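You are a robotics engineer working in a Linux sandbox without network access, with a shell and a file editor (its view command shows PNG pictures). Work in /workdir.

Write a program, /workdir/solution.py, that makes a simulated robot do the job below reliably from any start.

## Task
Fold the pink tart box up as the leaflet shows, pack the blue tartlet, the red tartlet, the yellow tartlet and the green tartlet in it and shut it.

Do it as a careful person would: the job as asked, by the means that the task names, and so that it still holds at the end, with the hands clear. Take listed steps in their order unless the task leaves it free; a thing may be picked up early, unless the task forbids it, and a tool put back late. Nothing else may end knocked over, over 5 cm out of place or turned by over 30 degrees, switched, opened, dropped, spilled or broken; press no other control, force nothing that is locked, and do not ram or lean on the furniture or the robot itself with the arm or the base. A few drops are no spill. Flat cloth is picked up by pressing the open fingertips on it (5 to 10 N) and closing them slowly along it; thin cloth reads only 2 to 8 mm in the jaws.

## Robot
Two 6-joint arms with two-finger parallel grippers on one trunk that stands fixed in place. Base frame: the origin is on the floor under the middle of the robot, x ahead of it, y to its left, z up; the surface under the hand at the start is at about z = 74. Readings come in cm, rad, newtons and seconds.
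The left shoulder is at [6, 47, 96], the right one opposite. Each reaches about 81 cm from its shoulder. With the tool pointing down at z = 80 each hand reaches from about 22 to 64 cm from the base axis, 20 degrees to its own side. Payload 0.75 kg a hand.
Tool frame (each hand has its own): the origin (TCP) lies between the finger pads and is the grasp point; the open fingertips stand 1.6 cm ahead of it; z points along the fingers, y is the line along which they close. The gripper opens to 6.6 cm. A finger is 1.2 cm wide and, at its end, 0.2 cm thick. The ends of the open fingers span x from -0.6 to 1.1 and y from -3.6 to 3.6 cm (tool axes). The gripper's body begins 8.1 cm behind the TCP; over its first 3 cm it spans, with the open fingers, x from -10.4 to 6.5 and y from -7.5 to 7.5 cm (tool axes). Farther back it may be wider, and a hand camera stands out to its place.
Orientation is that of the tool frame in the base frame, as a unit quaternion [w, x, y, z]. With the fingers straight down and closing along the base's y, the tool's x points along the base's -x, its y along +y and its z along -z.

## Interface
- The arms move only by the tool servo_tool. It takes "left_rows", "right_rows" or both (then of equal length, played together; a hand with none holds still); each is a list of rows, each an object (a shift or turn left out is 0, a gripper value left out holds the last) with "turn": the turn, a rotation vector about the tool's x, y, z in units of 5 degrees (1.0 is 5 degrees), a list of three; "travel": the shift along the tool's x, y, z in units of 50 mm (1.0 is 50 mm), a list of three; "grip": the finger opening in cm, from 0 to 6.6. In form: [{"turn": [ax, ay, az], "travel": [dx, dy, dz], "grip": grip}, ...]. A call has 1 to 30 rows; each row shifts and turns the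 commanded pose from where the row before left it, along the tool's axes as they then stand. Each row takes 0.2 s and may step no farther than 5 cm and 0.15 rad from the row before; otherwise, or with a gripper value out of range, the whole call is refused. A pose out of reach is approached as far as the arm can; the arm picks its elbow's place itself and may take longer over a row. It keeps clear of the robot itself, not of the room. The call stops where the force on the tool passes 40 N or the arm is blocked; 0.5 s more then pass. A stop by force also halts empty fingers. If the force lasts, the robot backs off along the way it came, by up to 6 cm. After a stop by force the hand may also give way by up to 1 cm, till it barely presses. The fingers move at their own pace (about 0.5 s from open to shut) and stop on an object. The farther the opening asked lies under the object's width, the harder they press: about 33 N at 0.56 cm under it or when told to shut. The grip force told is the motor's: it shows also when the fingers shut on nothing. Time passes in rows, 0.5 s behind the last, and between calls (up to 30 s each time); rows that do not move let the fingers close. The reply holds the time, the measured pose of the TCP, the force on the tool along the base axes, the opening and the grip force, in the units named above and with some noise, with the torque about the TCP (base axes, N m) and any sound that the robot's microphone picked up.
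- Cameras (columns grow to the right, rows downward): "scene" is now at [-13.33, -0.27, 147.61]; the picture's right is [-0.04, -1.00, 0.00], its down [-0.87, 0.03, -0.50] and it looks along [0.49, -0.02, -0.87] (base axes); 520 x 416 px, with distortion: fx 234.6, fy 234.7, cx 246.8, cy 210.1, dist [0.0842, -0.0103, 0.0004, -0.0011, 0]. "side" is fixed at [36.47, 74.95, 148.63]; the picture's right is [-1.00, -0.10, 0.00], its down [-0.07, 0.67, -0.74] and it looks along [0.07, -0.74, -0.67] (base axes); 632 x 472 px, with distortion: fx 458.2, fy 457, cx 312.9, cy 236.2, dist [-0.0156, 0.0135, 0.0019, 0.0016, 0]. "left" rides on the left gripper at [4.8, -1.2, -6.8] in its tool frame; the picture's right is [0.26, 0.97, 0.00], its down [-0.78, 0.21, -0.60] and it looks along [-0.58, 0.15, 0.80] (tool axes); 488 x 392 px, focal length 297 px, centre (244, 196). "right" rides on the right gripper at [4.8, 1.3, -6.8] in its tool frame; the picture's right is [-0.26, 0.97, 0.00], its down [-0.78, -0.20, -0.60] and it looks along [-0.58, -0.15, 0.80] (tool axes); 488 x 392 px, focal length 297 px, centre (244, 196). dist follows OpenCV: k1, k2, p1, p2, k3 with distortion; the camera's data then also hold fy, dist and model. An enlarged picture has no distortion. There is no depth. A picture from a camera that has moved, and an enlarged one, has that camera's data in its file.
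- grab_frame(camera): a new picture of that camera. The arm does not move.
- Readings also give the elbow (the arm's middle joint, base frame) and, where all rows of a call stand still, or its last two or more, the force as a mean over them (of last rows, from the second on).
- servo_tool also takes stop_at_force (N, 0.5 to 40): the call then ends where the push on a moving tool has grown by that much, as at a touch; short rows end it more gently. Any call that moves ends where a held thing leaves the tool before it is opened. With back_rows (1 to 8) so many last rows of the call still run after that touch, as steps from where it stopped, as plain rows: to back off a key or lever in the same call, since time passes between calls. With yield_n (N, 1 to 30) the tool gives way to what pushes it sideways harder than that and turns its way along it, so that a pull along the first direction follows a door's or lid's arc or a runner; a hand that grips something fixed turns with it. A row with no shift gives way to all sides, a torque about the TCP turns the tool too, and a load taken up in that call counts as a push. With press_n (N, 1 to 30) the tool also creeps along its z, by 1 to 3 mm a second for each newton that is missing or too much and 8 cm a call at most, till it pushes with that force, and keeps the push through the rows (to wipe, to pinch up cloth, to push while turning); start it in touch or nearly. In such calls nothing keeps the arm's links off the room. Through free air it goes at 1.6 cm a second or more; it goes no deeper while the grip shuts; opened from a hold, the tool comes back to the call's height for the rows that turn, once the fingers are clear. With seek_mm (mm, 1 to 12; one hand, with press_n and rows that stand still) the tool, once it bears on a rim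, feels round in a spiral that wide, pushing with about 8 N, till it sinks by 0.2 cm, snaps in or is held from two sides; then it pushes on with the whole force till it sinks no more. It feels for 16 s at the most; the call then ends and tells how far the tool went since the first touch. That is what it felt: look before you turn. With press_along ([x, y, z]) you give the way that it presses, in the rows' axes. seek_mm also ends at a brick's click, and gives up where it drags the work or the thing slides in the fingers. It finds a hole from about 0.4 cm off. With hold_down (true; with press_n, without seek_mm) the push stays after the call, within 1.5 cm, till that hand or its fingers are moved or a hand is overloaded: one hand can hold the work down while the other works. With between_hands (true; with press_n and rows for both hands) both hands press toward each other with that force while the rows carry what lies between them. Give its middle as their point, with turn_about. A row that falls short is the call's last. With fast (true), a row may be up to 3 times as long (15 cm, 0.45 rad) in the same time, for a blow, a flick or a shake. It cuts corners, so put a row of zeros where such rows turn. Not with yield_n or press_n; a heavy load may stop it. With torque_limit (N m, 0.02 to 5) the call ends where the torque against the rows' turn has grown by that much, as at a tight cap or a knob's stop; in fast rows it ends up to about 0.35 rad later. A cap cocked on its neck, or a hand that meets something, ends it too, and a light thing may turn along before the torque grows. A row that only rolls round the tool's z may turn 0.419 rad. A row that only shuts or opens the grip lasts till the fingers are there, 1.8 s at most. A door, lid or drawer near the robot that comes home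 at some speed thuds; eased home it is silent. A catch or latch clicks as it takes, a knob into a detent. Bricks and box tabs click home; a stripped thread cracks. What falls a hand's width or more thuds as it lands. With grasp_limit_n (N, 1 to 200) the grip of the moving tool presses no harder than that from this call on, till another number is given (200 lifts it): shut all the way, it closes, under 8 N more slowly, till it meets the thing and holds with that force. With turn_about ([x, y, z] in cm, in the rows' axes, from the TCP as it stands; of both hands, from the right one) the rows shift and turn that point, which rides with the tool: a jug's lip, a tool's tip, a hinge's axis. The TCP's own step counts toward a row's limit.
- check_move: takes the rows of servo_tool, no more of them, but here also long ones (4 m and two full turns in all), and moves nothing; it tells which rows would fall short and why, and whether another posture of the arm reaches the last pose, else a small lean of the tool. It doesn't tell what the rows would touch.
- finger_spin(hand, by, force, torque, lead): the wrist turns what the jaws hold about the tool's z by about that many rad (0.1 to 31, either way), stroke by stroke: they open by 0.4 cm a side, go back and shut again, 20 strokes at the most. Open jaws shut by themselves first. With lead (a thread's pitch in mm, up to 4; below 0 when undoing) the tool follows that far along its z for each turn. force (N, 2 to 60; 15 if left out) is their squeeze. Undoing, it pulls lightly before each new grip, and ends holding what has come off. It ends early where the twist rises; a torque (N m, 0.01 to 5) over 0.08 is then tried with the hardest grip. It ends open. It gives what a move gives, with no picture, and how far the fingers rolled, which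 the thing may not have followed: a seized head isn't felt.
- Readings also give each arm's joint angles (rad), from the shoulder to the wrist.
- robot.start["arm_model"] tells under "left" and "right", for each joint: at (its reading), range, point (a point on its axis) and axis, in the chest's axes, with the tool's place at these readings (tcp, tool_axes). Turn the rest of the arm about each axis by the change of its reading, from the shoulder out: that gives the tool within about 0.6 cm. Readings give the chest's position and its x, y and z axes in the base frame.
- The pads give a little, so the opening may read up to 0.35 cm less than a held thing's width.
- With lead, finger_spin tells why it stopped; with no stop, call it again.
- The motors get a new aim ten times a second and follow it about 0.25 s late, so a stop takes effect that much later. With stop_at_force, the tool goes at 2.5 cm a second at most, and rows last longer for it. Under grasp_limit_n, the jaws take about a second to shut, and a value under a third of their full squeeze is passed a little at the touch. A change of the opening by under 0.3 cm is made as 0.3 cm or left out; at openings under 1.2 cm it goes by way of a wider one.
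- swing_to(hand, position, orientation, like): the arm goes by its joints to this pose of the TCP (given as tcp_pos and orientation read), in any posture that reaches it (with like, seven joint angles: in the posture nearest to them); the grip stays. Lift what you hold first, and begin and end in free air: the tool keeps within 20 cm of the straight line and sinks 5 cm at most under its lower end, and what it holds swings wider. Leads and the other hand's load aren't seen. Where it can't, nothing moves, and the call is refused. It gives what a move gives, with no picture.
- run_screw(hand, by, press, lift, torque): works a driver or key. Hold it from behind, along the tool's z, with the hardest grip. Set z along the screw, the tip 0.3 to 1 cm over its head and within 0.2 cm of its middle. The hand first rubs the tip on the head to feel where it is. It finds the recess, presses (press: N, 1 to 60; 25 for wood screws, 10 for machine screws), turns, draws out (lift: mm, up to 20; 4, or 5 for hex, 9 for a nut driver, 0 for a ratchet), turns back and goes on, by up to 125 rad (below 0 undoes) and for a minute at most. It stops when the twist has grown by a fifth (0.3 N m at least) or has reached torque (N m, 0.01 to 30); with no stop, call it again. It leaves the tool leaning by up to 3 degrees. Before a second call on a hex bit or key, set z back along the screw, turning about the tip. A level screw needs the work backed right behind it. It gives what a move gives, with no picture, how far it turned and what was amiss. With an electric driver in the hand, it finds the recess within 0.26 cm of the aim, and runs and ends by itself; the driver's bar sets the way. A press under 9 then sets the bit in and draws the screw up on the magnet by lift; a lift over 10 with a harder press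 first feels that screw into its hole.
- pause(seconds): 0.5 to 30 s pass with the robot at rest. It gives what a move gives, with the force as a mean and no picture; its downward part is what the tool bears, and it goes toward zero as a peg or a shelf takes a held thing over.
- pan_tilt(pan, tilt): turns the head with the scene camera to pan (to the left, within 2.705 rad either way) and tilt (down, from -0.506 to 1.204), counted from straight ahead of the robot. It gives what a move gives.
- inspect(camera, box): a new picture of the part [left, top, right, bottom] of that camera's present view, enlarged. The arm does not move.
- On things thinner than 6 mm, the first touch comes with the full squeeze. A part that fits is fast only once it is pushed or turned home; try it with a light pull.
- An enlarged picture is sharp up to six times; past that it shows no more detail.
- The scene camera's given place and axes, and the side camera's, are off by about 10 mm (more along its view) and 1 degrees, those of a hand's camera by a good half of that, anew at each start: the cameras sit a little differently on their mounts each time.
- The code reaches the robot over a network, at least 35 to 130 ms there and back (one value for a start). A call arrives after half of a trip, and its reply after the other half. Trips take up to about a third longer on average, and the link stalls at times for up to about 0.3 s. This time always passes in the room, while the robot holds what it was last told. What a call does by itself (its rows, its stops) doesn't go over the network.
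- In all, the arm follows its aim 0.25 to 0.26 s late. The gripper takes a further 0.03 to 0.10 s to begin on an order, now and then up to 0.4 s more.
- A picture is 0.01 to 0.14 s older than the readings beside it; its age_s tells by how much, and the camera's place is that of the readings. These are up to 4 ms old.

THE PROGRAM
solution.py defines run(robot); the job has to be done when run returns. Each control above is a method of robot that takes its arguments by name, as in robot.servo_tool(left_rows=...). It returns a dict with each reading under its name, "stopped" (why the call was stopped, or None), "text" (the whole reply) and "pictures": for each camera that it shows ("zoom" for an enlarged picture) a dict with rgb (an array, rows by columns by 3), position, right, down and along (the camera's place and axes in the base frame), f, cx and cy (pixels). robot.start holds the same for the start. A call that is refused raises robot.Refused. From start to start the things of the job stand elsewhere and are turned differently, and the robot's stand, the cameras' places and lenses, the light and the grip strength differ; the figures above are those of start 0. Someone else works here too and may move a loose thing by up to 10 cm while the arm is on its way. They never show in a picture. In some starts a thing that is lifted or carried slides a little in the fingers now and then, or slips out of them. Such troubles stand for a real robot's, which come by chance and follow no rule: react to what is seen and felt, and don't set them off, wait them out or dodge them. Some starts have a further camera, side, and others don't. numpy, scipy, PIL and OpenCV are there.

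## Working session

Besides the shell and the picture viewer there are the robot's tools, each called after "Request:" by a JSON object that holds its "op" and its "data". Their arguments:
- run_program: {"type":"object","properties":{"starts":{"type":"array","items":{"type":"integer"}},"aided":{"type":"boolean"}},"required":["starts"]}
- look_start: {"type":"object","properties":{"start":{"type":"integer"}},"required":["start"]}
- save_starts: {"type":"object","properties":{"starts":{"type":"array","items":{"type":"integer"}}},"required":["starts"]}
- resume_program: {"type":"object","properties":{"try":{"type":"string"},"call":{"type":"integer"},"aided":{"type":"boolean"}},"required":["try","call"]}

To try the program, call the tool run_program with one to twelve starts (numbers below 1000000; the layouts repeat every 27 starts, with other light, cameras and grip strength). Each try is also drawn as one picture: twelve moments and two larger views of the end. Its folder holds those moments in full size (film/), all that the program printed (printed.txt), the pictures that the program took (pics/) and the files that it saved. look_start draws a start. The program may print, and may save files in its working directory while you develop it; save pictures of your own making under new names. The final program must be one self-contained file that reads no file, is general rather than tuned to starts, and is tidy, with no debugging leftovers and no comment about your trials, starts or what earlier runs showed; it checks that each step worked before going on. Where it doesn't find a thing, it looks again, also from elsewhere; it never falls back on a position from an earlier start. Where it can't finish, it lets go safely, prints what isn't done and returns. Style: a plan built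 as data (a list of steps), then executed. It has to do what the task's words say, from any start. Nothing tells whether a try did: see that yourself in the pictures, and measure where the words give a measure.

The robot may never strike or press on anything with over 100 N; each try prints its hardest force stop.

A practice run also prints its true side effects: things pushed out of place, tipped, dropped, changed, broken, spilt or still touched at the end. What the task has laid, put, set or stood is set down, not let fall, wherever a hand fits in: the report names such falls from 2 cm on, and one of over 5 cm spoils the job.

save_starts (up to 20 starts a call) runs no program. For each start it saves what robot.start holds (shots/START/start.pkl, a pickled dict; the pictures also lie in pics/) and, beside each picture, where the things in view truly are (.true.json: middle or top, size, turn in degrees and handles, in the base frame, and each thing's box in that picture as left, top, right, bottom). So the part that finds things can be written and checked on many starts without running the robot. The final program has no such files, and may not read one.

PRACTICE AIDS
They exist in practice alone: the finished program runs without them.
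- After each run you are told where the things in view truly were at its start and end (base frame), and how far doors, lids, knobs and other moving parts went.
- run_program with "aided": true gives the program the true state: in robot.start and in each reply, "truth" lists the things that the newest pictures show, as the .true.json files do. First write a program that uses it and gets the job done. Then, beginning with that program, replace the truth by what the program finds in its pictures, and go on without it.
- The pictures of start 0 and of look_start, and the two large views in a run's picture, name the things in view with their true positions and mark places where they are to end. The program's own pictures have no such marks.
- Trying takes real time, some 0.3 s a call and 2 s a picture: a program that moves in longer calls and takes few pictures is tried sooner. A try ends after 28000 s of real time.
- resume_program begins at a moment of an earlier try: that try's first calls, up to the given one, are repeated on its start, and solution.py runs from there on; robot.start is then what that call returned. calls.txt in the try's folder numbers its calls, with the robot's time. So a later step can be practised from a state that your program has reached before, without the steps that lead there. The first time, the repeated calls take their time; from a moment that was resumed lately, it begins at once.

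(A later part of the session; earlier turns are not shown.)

```bash
cd /workdir; ls runs | tail -15; grep -E "FAILED|x[234] |Traceback|Error" runs/068_*/log.txt | head -50
```

```text
067_start1019
067_start1020
067_start1021
068_start378
068_start379
068_start380
068_start381
068_start382
068_start383
068_start384
068_start385
068_start394
068_start398
068_start401
068_start404
runs/068_start378/log.txt:Traceback (most recent call last):
runs/068_start378/log.txt:TypeError: can't multiply sequence by non-int of type 'numpy.bool'
runs/068_start379/log.txt:   FAILED the left arm does not reach [39. 29. 77.] @ leg:716<raise_back:1395<action:210
runs/068_start379/log.txt:   FAILED the left arm does not reach [39. 29. 77.] @ leg:716<raise_back:1395<action:210
runs/068_start379/log.txt:   FAILED the left arm does not reach [39. 29. 77.] @ leg:716<raise_back:1395<action:210
runs/068_start379/log.txt:Traceback (most recent call last):
runs/068_start379/log.txt:TypeError: can't multiply sequence by non-int of type 'numpy.bool'
runs/068_start380/log.txt:   FAILED a move was cut short: stopped in row 1 (left hand): the force on the tool passed its limit at 46 N (the readings are from after the stop); the commanded pose is now the measured one @ pry:1149<crease:1199<action:2100<c
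runs/068_start380/log.txt:   FAILED a move was cut short: stopped in row 1 (left hand): the force on the tool passed its limit at 44 N (the readings are from after the stop); the commanded pose is now the measured one @ pry:1149<crease:1199<action:2100<c
runs/068_start380/log.txt:14 #374 t868 ease the near wing x3 nw=97(96) 39.3,-2.1,357 
runs/068_start380/log.txt:Traceback (most recent call last):
runs/068_start380/log.txt:TypeError: can't multiply sequence by non-int of type 'numpy.bool'
runs/068_start381/log.txt:   FAILED a move was cut short: stopped in row 4 (left hand): the force on the tool passed its limit at 47 N (the readings are from after the stop); the commanded pose is now the measured one @ raise_back:1396<action:2100<carry_
runs/068_start381/log.txt:Traceback (most recent call last):
runs/068_start381/log.txt:TypeError: can't multiply sequence by non-int of type 'numpy.bool'
runs/068_start382/log.txt:Traceback (most recent call last):
runs/068_start382/log.txt:TypeError: can't multiply sequence by non-int of type 'numpy.bool'
runs/068_start383/log.txt:Traceback (most recent call last):
runs/068_start383/log.txt:TypeError: can't multiply sequence by non-int of type 'numpy.bool'
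runs/068_start384/log.txt:Traceback (most recent call last):
runs/068_start384/log.txt:TypeError: can't multiply sequence by non-int of type 'numpy.bool'
runs/068_start385/log.txt:Traceback (most recent call last):
runs/068_start385/log.txt:TypeError: can't multiply sequence by non-int of type 'numpy.bool'
runs/068_start394/log.txt:Traceback (most recent call last):
runs/068_start394/log.txt:TypeError: can't multiply sequence by non-int of type 'numpy.bool'
runs/068_start398/log.txt:   FAILED the left hand has no room @ choose:933<w_choose:2045<crease:11
runs/068_start398/log.txt:14 #455 t1096 ease the near wing x2 nw=99(98) 38.4,-2.4,361 
runs/068_start398/log.txt:Traceback (most recent call last):
runs/068_start398/log.txt:TypeError: can't multiply sequence by non-int of type 'numpy.bool'
runs/068_start401/log.txt:6 #189 t489 d up the near side x2 ns=92(92) 39.9,-4.1,1 
runs/068_start401/log.txt:Traceback (most recent call last):
runs/068_start401/log.txt:TypeError: can't multiply sequence by non-int of type 'numpy.bool'
runs/068_start404/log.txt:   FAILED the left arm does not reach [37. 30. 77.] @ leg:716<raise_back:1395<action:210
runs/068_start404/log.txt:Traceback (most recent call last):
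runs/068_start404/log.txt:TypeError: can't multiply sequence by non-int of type 'numpy.bool'
```

```bash
cd /workdir; cat fin/lid.py; diff -r keep/fin067 fin
```

```text
def cover(wall, lid, along=15.3, flap=0.0, reach=0.0):
    """A point of the lid or its flap, with the back wall, the lid and the flap each raised by their angle."""
    return np.array([0, 8.16, MID]) + arc(Y, wall) * 5.7 + arc(Y, wall + lid) * along + arc(Y, wall + lid + flap) * reach


def draw_upright(bench, hand):
    """Moves the hand that holds the flap till the back wall is seen upright; tells whether it is."""
    bench.expect({"back wall": 90, "lid": 30, "flap": -32})
    bench.look(("back wall", "lid"))
    for _ in range(2):
        wall, lid = bench.box.angle["back wall"], bench.box.angle["lid"]
        miss = bench.B[:3, :3] @ (cover(92, 29) - cover(wall, lid))
        if wall < 86 and np.linalg.norm(miss) < 2.5:
            bench.run(hand, [Goal(shifted(bench.arm[hand].goal(), miss))], 0.3)
            bench.look(("back wall", "lid"))
    return bench.box.angle["back wall"] > 80


def raise_back(bench, rest):
    """Takes the flap by its faces and stands the back wall and the lid up by it. Nothing holds them there,
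    so it lays them open again for the packing, with the flap overbent till its crease has set."""
    hand, panel, now = bench.back, PANELS["flap"], bench.box.angle
    keys, bent = [(0, 0, 30), (20, 12, 25), (55, 24, 15), (92, 29, 10)], (0, 0, 90 - min(overbend(bench, "flap", rest), 115))

    def scoop(how, short, lean, grip):
        return bench.goal(stance(how[0], lean, how[2]), panel.root + Y * (panel.width - short) + UP * 0.35, grip, Y)

    def carry(how, wall, lid, lean, grip=0.0, reach=2.4):
        return bench.goal(stance(how[0], lean, how[2]), cover(wall, lid, flap=90 - lean - wall - lid, reach=reach), grip)

    def path(how):
        rocking = [prying(bench, how, panel.root, Y, panel.width, a) for a in (0, 16, 31)]
        return rocking + [scoop(how, -0.6, 30, 4)] + [carry(how, *key) for key in keys + [bent]]
    how = bench.choose(hand, path, [(x, 0, roll) for x in (0, -10, 10, -20) for roll in (0, 180)])
    scoop, carry, begin = partial(scoop, how), partial(carry, how), (0, 3, 30)
    if now["back wall"] + now["lid"] + now["flap"] < 45:
        pry(bench, "flap", hand, how, panel.root)
        bench.run(hand, through(scoop, (-0.6, 0, 6.3), (-0.6, 30, 4)))
        bench.run(hand, [scoop(1.0, 30, 4), carry(*begin, 1.6)], 0.4)
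    else:
        begin = now["back wall"], now["lid"], np.clip(90 - now["back wall"] - now["lid"] - now["flap"], 10, 30)
        bench.hover(hand, carry(*begin, OPEN, 8), 0.0, 28.0, settle=False)
        bench.run(hand, [carry(*begin, OPEN)])
    bench.run(hand, [carry(*begin)], rows=5)
    if bench.arm[hand].width < 0.1:
        raise Failed("the flap is not between the fingers")
    bench.run(hand, through(carry, begin, *[key for key in keys if key[0] > begin[0]], n=10))
    upright = draw_upright(bench, hand)
    bench.run(hand, through(carry, *keys[::-1], *[bent] * upright, n=10))
    bench.rig.wait(16)
    bench.expect({"back wall": 1, "lid": 4, "flap": rest if upright else 30})
    bench.run(hand, through(carry, bent, keys[0]) * upright + [carry(*keys[0], 3.0), carry(*keys[0], 5.0, 8)], rows=3)
    bench.park(hand)
    if not upright:
        raise Failed("the back wall did not come upright")


def behind_lid(bench, wall, lid, along, lean, force, roll):
    """The shut fingers against the outer face of the lid."""
    normal = arc(Y, wall + lid + 90)
    return bench.goal(stance(0, lean, roll), cover(wall, lid, along) - normal * MID, push=normal * force, corner=normal)


def astride(bench, lid, force, backing=0.0, gap=0.0):
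    """One fingertip on the lid and the other behind the back wall's top."""
    normal = arc(Y, 180 + lid)
    upper = cover(90, lid, 5.3) - normal * MID
    way = np.array([0, 8.16 + MID + gap, 4.8]) - upper
    R = stance(0, np.degrees(np.arctan2(-way[2], way[1])), 0)
    return bench.goal(R, upper, np.linalg.norm(way), -Y, normal * force - Y * backing, np.zeros(3))


def steady(bench):
    """Lays the open fingers across the front wall's top and bears down on it."""
    R = stance(0, -56, 90)

    def at():
        return bench.goal(R, np.array([0, -7.45, 6.0]) + unit(R @ [-0.324, 0, 1]), 5.0)
    bench.hover(bench.front, at(), 3.0, settle=False)
    bench.look()
    bench.run(bench.front, [raised(at(), 1.0)])
    bench.rig.settle(bench.front)
    bench.plant(bench.front, at(), 13)
    bench.look()


def lift_lid(bench):
    """Lifts the lid by a wing till the creases have set enough for a finger to get under it."""
    hand = bench.back

    def at(how, wall, lid, grip=0.0, height=3.0):
        point = cover(wall, lid, 8.5) + arc(Y, wall + lid + 90) * height + X * 7.5 * how[0]
        return bench.goal(stance(0, 10 - (wall + lid) * 0.45, how[1]), point, grip, corner=np.zeros(3))
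    how = bench.choose(hand, lambda how: [at(how, 0, 0, 3), at(how, 54, 29)], list(product((-1, 1), (90, -90))), 0.4)
    at, now = partial(at, how), (bench.box.angle["back wall"], bench.box.angle["lid"])
    bench.hover(hand, at(*now, 3), 0.0, 16.0)
    bench.run(hand, [at(*now)], rows=7, grasp_limit_n=8)
    bench.run(hand, through(at, now, (54, 29), n=24))
    bench.rig.wait(8)
    bench.expect({"back wall": 12, "lid": 11})
    bench.run(hand, through(at, (54, 29), (17, 7), n=12) + [at(17, 7, 3)] * 3)
    bench.run(hand, [at(17, 7, 3, 9)], grasp_limit_n=200)
    bench.rise(hand, height=21.0)


def stand_lid(bench):
    """Gets a finger behind the lid, stands the back wall up, and lays the lid over till the wings are in."""
    hand, at, over = bench.back, partial(behind_lid, bench), partial(astride, bench)
    wall, lid = bench.box.angle["back wall"], max(bench.box.angle["lid"], 28)
    if wall < 40:
        rising = [(7, 3, 12.6, 56, 0, -90), (25, 12, 12.6, 56, 0.3, -90), (84, 26, 12.6, 50, 0.8, -90)]
        turning = [rising[-1], (90, 27, 9, 48, 1.0, -45), (91, 28, 6, 46, 1.5, 0)]
    else:
        rising = [(wall - 25, lid - 10, 6, 46, 0, 0), (91, lid, 6, 46, 1.5, 0)]
        turning = rising[-1:] * 2
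    away = Goal(shifted(at(*rising[0]).at, bench.B[:3, 1] * 8), 0)
    bench.choose(hand, lambda _: [away, over(54, 2)] + [at(*key) for key in rising + turning], [None])
    bench.hover(hand, away, 0.0, 21.0, settle=False)
    bench.run(hand, [at(*rising[0])])
    bench.expect({"back wall": 90, "lid": 55})
    bench.run(hand, through(at, *rising, n=16), 1.0)
    bench.rig.wait(6)
    bench.run(hand, through(at, *turning, n=14), 1.0)
    bench.run(hand, [over(lid, 1.8, 0, 1.8)], rows=6)
    bench.run(hand, through(over, (lid, 1.8, 0, 1.8), (54, 2.2, 0, 0.1), n=12))
    bench.rig.wait(4)


def lay_lid(bench):
    """Bends the flap in with one hand while the other backs the box and lays the lid down."""
    hand, guide, over = bench.back, bench.front, partial(astride, bench)
    rest, sag = bench.box.angle["flap"], np.clip(bench.box.angle["lid"] - 55.5, 0, 8)

    def flap(lid, angle, gap=0.0, force=0.0):
        normal = arc(Y, 180 + lid + angle)
        point = cover(90, lid, 15.3, angle, 3.2) - normal * (MID + gap)
        return bench.goal(stance(0, -56, 90), point, 5.0, corner=Y, push=normal * force)

    def both(lid, angle, force, raise_by):
        return {hand: over(lid - 2 - raise_by, 2 + max(lid - 60, 0) / 8, force), guide: flap(lid, angle, 0, force)}
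    T, outward = bench.arm[guide].goal(), -bench.B[:3, 1]
    bench.run(hand, [over(54 - sag, 2.2, 0, 0.1)], rows=2)
    round_flap = [Goal(shifted(T, UP * up + outward * out)) for up, out in ((1.5, 0), (2.5, 6), (7.5, 7))]
    bench.run(guide, [Goal(), *round_flap, flap(57, rest - 25, 3.0), flap(57, rest, 1.2)], 1.5, rows=2)
    bench.rig.run(through(both, (57, rest, 0, sag), (60, 108, 2.5, sag), n=14), 1.0)
    bench.rig.run(through(both, (60, 108, 2.5, sag), (75, 108, 2.5, 0), n=12), 1.0)
    bench.rig.run([{hand: over(79, 5), guide: flap(75, 100, 0.3)},
                   {guide: Goal(shifted(flap(75, 100).at, UP * 1.5 + outward * 5))}], 1.0, rows=4)
    bench.expect({"lid": 91, "flap": 88})
    bench.run(hand, through(over, (79, 5, 0, 0), (91, 9, 0, 0.3), n=10))
    bench.rig.wait(10)
    bench.run(hand, [over(90, 0, 0, 0.7)], rows=4)
    bench.park(*SIDE)
    bench.rig.wait(6)


def shut_lid(bench):
    bench.park(*SIDE)
    bench.look()
    steady(bench)
    if bench.box.angle["back wall"] + bench.box.angle["lid"] < 20:
        lift_lid(bench)
        bench.look(("back wall", "lid"))
        if bench.box.angle["back wall"] + bench.box.angle["lid"] < 14:
            raise Failed("the lid slipped from the fingers")
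    stand_lid(bench)
    bench.look(("lid",), ("flap",))
    lay_lid(bench)
diff -r keep/fin067/lid.py fin/lid.py
5a6,57
> def draw_upright(bench, hand):
>     """Moves the hand that holds the flap till the back wall is seen upright; tells whether it is."""
>     bench.expect({"back wall": 90, "lid": 30, "flap": -32})
>     bench.look(("back wall", "lid"))
>     for _ in range(2):
>         wall, lid = bench.box.angle["back wall"], bench.box.angle["lid"]
>         miss = bench.B[:3, :3] @ (cover(92, 29) - cover(wall, lid))
>         if wall < 86 and np.linalg.norm(miss) < 2.5:
>             bench.run(hand, [Goal(shifted(bench.arm[hand].goal(), miss))], 0.3)
>             bench.look(("back wall", "lid"))
>     return bench.box.angle["back wall"] > 80
> 
> 
> def raise_back(bench, rest):
>     """Takes the flap by its faces and stands the back wall and the lid up by it. Nothing holds them there,
>     so it lays them open again for the packing, with the flap overbent till its crease has set."""
>     hand, panel, now = bench.back, PANELS["flap"], bench.box.angle
>     keys, bent = [(0, 0, 30), (20, 12, 25), (55, 24, 15), (92, 29, 10)], (0, 0, 90 - min(overbend(bench, "flap", rest), 115))
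> 
>     def scoop(how, short, lean, grip):
>         return bench.goal(stance(how[0], lean, how[2]), panel.root + Y * (panel.width - short) + UP * 0.35, grip, Y)
> 
>     def carry(how, wall, lid, lean, grip=0.0, reach=2.4):
>         return bench.goal(stance(how[0], lean, how[2]), cover(wall, lid, flap=90 - lean - wall - lid, reach=reach), grip)
> 
>     def path(how):
>         rocking = [prying(bench, how, panel.root, Y, panel.width, a) for a in (0, 16, 31)]
>         return rocking + [scoop(how, -0.6, 30, 4)] + [carry(how, *key) for key in keys + [bent]]
>     how = bench.choose(hand, path, [(x, 0, roll) for x in (0, -10, 10, -20) for roll in (0, 180)])
>     scoop, carry, begin = partial(scoop, how), partial(carry, how), (0, 3, 30)
>     if now["back wall"] + now["lid"] + now["flap"] < 45:
>         pry(bench, "flap", hand, how, panel.root)
>         bench.run(hand, through(scoop, (-0.6, 0, 6.3), (-0.6, 30, 4)))
>         bench.run(hand, [scoop(1.0, 30, 4), carry(*begin, 1.6)], 0.4)
>     else:
>         begin = now["back wall"], now["lid"], np.clip(90 - now["back wall"] - now["lid"] - now["flap"], 10, 30)
>         bench.hover(hand, carry(*begin, OPEN, 8), 0.0, 28.0, settle=False)
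>         bench.run(hand, [carry(*begin, OPEN)])
>     bench.run(hand, [carry(*begin)], rows=5)
>     if bench.arm[hand].width < 0.1:
>         raise Failed("the flap is not between the fingers")
>     bench.run(hand, through(carry, begin, *[key for key in keys if key[0] > begin[0]], n=10))
>     upright = draw_upright(bench, hand)
>     bench.run(hand, through(carry, *keys[::-1], *[bent] * upright, n=10))
>     bench.rig.wait(16)
>     bench.expect({"back wall": 1, "lid": 4, "flap": rest if upright else 30})
>     bench.run(hand, through(carry, bent, keys[0]) * upright + [carry(*keys[0], 3.0), carry(*keys[0], 5.0, 8)], rows=3)
>     bench.park(hand)
>     if not upright:
>         raise Failed("the back wall did not come upright")
> 
> 
41,42c93,94
<         return bench.goal(stance(0, 10 - (wall + lid) * 0.6, how[1]), point, grip, corner=np.zeros(3))
<     how = bench.choose(hand, lambda how: [at(how, 0, 0, 3), at(how, 46, 28)], [(s, roll) for s in (-1, 1) for roll in (90, -90)])
---
>         return bench.goal(stance(0, 10 - (wall + lid) * 0.45, how[1]), point, grip, corner=np.zeros(3))
>     how = bench.choose(hand, lambda how: [at(how, 0, 0, 3), at(how, 54, 29)], list(product((-1, 1), (90, -90))), 0.4)
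46c98
<     bench.run(hand, through(at, now, (46, 28), n=24))
---
>     bench.run(hand, through(at, now, (54, 29), n=24))
48,49c100,101
<     bench.expect({"back wall": 22, "lid": 10})
<     bench.run(hand, through(at, (46, 28), (17, 7), n=12) + [at(17, 7, 3)] * 3)
---
>     bench.expect({"back wall": 12, "lid": 11})
>     bench.run(hand, through(at, (54, 29), (17, 7), n=12) + [at(17, 7, 3)] * 3)
diff -r keep/fin067/plan.py fin/plan.py
72a73,76
> def lies_open(bench):
>     return all([stands(bench, {"back wall": (-5, 8), "lid": (-5, 12)}), stands(bench, {"flap": (42, 75)})])
> 
> 
85c89
< IN_TRAY = Hold("back", [(0, 22, 90)], (0, 2))
---
> IN_TRAY = {"front": Hold("back", [(0, 22, 90)], (0, 2)), "back": Hold("front", [(0, -20, -90)], (0, -0.5))}
101,102c105,106
<          partial(stands, ranges={"front wall": (35, 95), "inner wall": (-20, 120)}), IN_TRAY, NEAR),
<     Step("roll the inner wall over and lock its tabs", lock_front, is_locked, IN_TRAY, NEAR),
---
>          partial(stands, ranges={"front wall": (35, 95), "inner wall": (-20, 120)}), IN_TRAY["front"], NEAR),
>     Step("roll the inner wall over and lock its tabs", lock_front, is_locked, IN_TRAY["front"], NEAR),
106,109c110
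<     Step("crease the flap",
<          partial(crease, name="flap", role="back", stances=[(x, 0, roll) for roll in (0, 180) for x in (0, 10, 20)],
<                  places=(3, 0), rest=55.5, force=2.0),
<          partial(stands, ranges={"flap": (42, 75)}), ON_LID, NEAR_WING),
---
>     Step("fold up the back wall and crease the flap", partial(raise_back, rest=55.5), lies_open, IN_TRAY["back"], NEAR_WING),
111c112
<     Step("raise the back wall and shut the lid", shut_lid, is_shut),
---
>     Step("shut the lid", shut_lid, is_shut),
```

```bash
cd /workdir; cat fin/plan.py; cat dev/t.sh
```

```text
def find_box(bench):
    """Finds the flat blank, turning the head where it is not in view, and corrects the head camera's place by its known shape."""
    bench.park(*SIDE)
    for pan, tilt in ((0, 1.0), (0.25, 1.1), (-0.25, 1.1), (0, 1.1)):
        box = search_box(bench.rig.scene_picture(TABLE_VIEW), bench.box, np.radians(np.arange(0, 360, 4)))
        bench.calibration.add_place(box)
        if bench.calibration.add_view(bench.rig.scene_picture(apply(box.frame, BOX_VIEW)), box, (24, 12, 6, 3)):
            bench.box = bench.calibration.adjust()
            bench.look()
            return
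        bench.rig.turn_head(pan, tilt)
    raise Failed("the blank is not to be seen")


def calibrate(bench):
    """Shows the flat blank to both hands' cameras from several sides, and works out the arms' and cameras' errors."""
    bench.park(*SIDE)
    rig, calibration, picture = bench.rig, bench.calibration, bench.look()
    begun, middle, seen = len(calibration.views), apply(bench.B, [0, 7, 0]), dict.fromkeys(SIDE, 0)
    calibration.add_place(bench.box)
    calibration.add_view(picture, bench.box, (6, 3))
    bench.leaflet = find_leaflet(rig.scene_picture(TABLE_VIEW))

    def view(hand, swerve, lean, roll, distance, back):
        s, arm = SIDE[hand], bench.arm[hand]
        R = outreach(arm, middle, lean, roll * s, swerve * s)
        x, y, z = middle - unit(R @ [-0.4, 0, 0.9]) * distance - back * unit((middle - arm.kin.shoulder) * [1, 1, 0])
        return Goal(frame(R, [np.clip(x, 22, 48), middle[1] + s * max(s * (y - middle[1]), 13), max(z, TABLE + 11)]), OPEN)
    for pose in ((0, 0, 0, 20), (-11, 29, 52, 17), (11, 17, -40, 17), (0, 9, 86, 15), (0, 9, -74, 15)):
        options = {hand: [view(hand, *pose, back) for back in range(0, 20, 2)] for hand in SIDE}
        options = {hand: [goal for goal in goals if bench.leeway(hand, [goal]).min() > 0.5] for hand, goals in options.items()}
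        stage = {hand: goals[0] for hand, goals in options.items() if goals}
        if stage:
            rig.run([stage], 3.0, joints=True)
            for hand in stage:
                seen[hand] += calibration.add_view(rig.hand_picture(hand), bench.box, (40, 25, 12, 6, 3))
            bench.box = calibration.adjust()
    bench.park(*SIDE)
    before = bench.box.place
    bench.look()
    if min(seen.values()) < 3 or np.abs((bench.box.place - before) * (1, 1, 20)).max() > 0.4:
        del calibration.views[begun:]
        raise Failed("the cameras do not agree on where the blank lies")
    bench.leaflet = find_leaflet(rig.scene_picture(TABLE_VIEW))


def stands(bench, ranges):
    """Whether hinges are seen to stand within their ranges of degrees, if need be with the free hands out of the view."""
    for hands in ([], [hand for hand in SIDE if not bench.holds(hand)]):
        bench.park(*hands)
        bench.look(tuple(ranges))
        if all(low <= bench.box.angle[name] <= high for name, (low, high) in ranges.items()):
            return True
    return False


def lies_at(bench, spot):
    bench.look()
    return np.all(np.less(bench.astray(spot), (2, 4)))


def is_clear(bench):
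    return not in_the_way(bench)


def is_locked(bench):
    if bench.locked:
        bench.expect({"front wall": 90, "wall top": 86, "inner wall": 94})
    bench.look(*[] if bench.locked else [("front wall", "inner wall"), ("wall top",)])
    return bench.locked


def lies_open(bench):
    return all([stands(bench, {"back wall": (-5, 8), "lid": (-5, 12)}), stands(bench, {"flap": (42, 75)})])


def is_shut(bench):
    return stands(bench, {"back wall": (82, 98), "lid": (88, 100)}) and stands(bench, {"flap": (45, 135)})


FAR = Spot(-4.0, 0.8, 16.5, (-14, 14), 33.0)
NEAR = Spot(-4.0, 0, 11.5, (-14, 14), 38.4)
FAR_WING = Spot(-2.0, 0, 15.5, (17, 28), 33.0)
NEAR_WING = Spot(-2.0, 0, 11.5, (-14, 14), 38.4)
SPOTS = {"far": FAR, "near": NEAR}
WING_SPOTS = {"far": FAR_WING, "near": NEAR_WING}

ON_BASE = {"front": Hold("back", [(0, 36, -90)], (0, 5.5)), "back": Hold("front", [(0, -20, -90)], (0, -1.5))}
IN_TRAY = {"front": Hold("back", [(0, 22, 90)], (0, 2)), "back": Hold("front", [(0, -20, -90)], (0, -0.5))}
ON_LID = Hold("front", [(-30, -20, 45), (-30, -25, 45), (-35, -20, 45), (-20, -25, 45), (-25, -32, 45)], (-2.5, 15.5))

Step = namedtuple("Step", "name action check hold spot", defaults=(None, None, None))
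PLAN = [
    Step("find the blank", find_box),
    Step("calibrate the arms", calibrate),
    Step("set tartlets out of the way", clear_table, is_clear),
    Step("lay the blank square", partial(Bench.drag, spot=FAR), partial(lies_at, spot=FAR)),
    Step("calibrate the arms at the work place", calibrate),
    *[Step(f"fold up the {way} side",
           partial(crease, name=f"{way} side", role="front", stances=leaning(-1), places=(-3.5, -5, -2), rest=90.5, force=4.0),
           partial(stands, ranges={f"{way} side": (82, 104)}), ON_BASE["front"], SPOTS[way]) for way in WAYS],
    *[Step(f"turn in the {way} {end} ear", partial(tuck, way=way, end=end, rest=89),
           partial(stands, ranges={f"{way} {end} ear": (80, 105)}), ON_BASE[end], SPOTS[way]) for end in ENDS for way in WAYS],
    Step("fold up the front wall", raise_front,
         partial(stands, ranges={"front wall": (35, 95), "inner wall": (-20, 120)}), IN_TRAY["front"], NEAR),
    Step("roll the inner wall over and lock its tabs", lock_front, is_locked, IN_TRAY["front"], NEAR),
    *[Step(f"crease the {way} wing",
           partial(crease, name=f"{way} wing", role="back", stances=leaning(1), places=(23.5, 25, 22), rest=95.5, force=3.0),
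           partial(stands, ranges={f"{way} wing": (88, 112)}), ON_LID, WING_SPOTS[way]) for way in WAYS],
    Step("fold up the back wall and crease the flap", partial(raise_back, rest=55.5), lies_open, IN_TRAY["back"], NEAR_WING),
    *[Step(f"pack the {colour} tartlet", partial(pack, colour=colour), partial(is_packed, colour=colour)) for colour in GLAZE],
    Step("shut the lid", shut_lid, is_shut),
]
ATTEMPTS = 4


def carry_out(bench, step):
    """Tries a step till its check is passed. Gives None then, and else what went wrong last."""
    trouble = None
    for _ in range(ATTEMPTS):
        try:
            if trouble and step.check and step.check(bench):
                return None
            if step.hold:
                bench.hold(step.hold, step.spot, 2.5 if trouble else 5.0)
            step.action(bench)
            if step.check is None or step.check(bench):
                return None
            trouble = "it did not come out as it should"
        except (Failed, ValueError, IndexError, cv2.error, bench.rig.robot.Refused) as failure:
            trouble = str(failure)
            bench.let_go()
    return trouble


def run(robot):
    bench = Bench(robot)
    for i, step in enumerate(PLAN):
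        trouble = carry_out(bench, step)
        if trouble:
            bench.let_go()
            print(f"Could not {step.name}: {trouble}. Not done: " + "; ".join(later.name for later in PLAN[i:]) + ".")
            return
    print("The box is folded, packed and shut.")
t () 
{ 
    awk -v a=$2 -v b=$3 '{if(match($0,/^ *#[0-9]+/)){n=substr($1,2)+0} if(n>=a&&n<=b)print}' runs/$1/trace.txt | sed -E 's/<[a-z_<>:0-9]* +/ /' | cut -c1-${4:-170}
}
```

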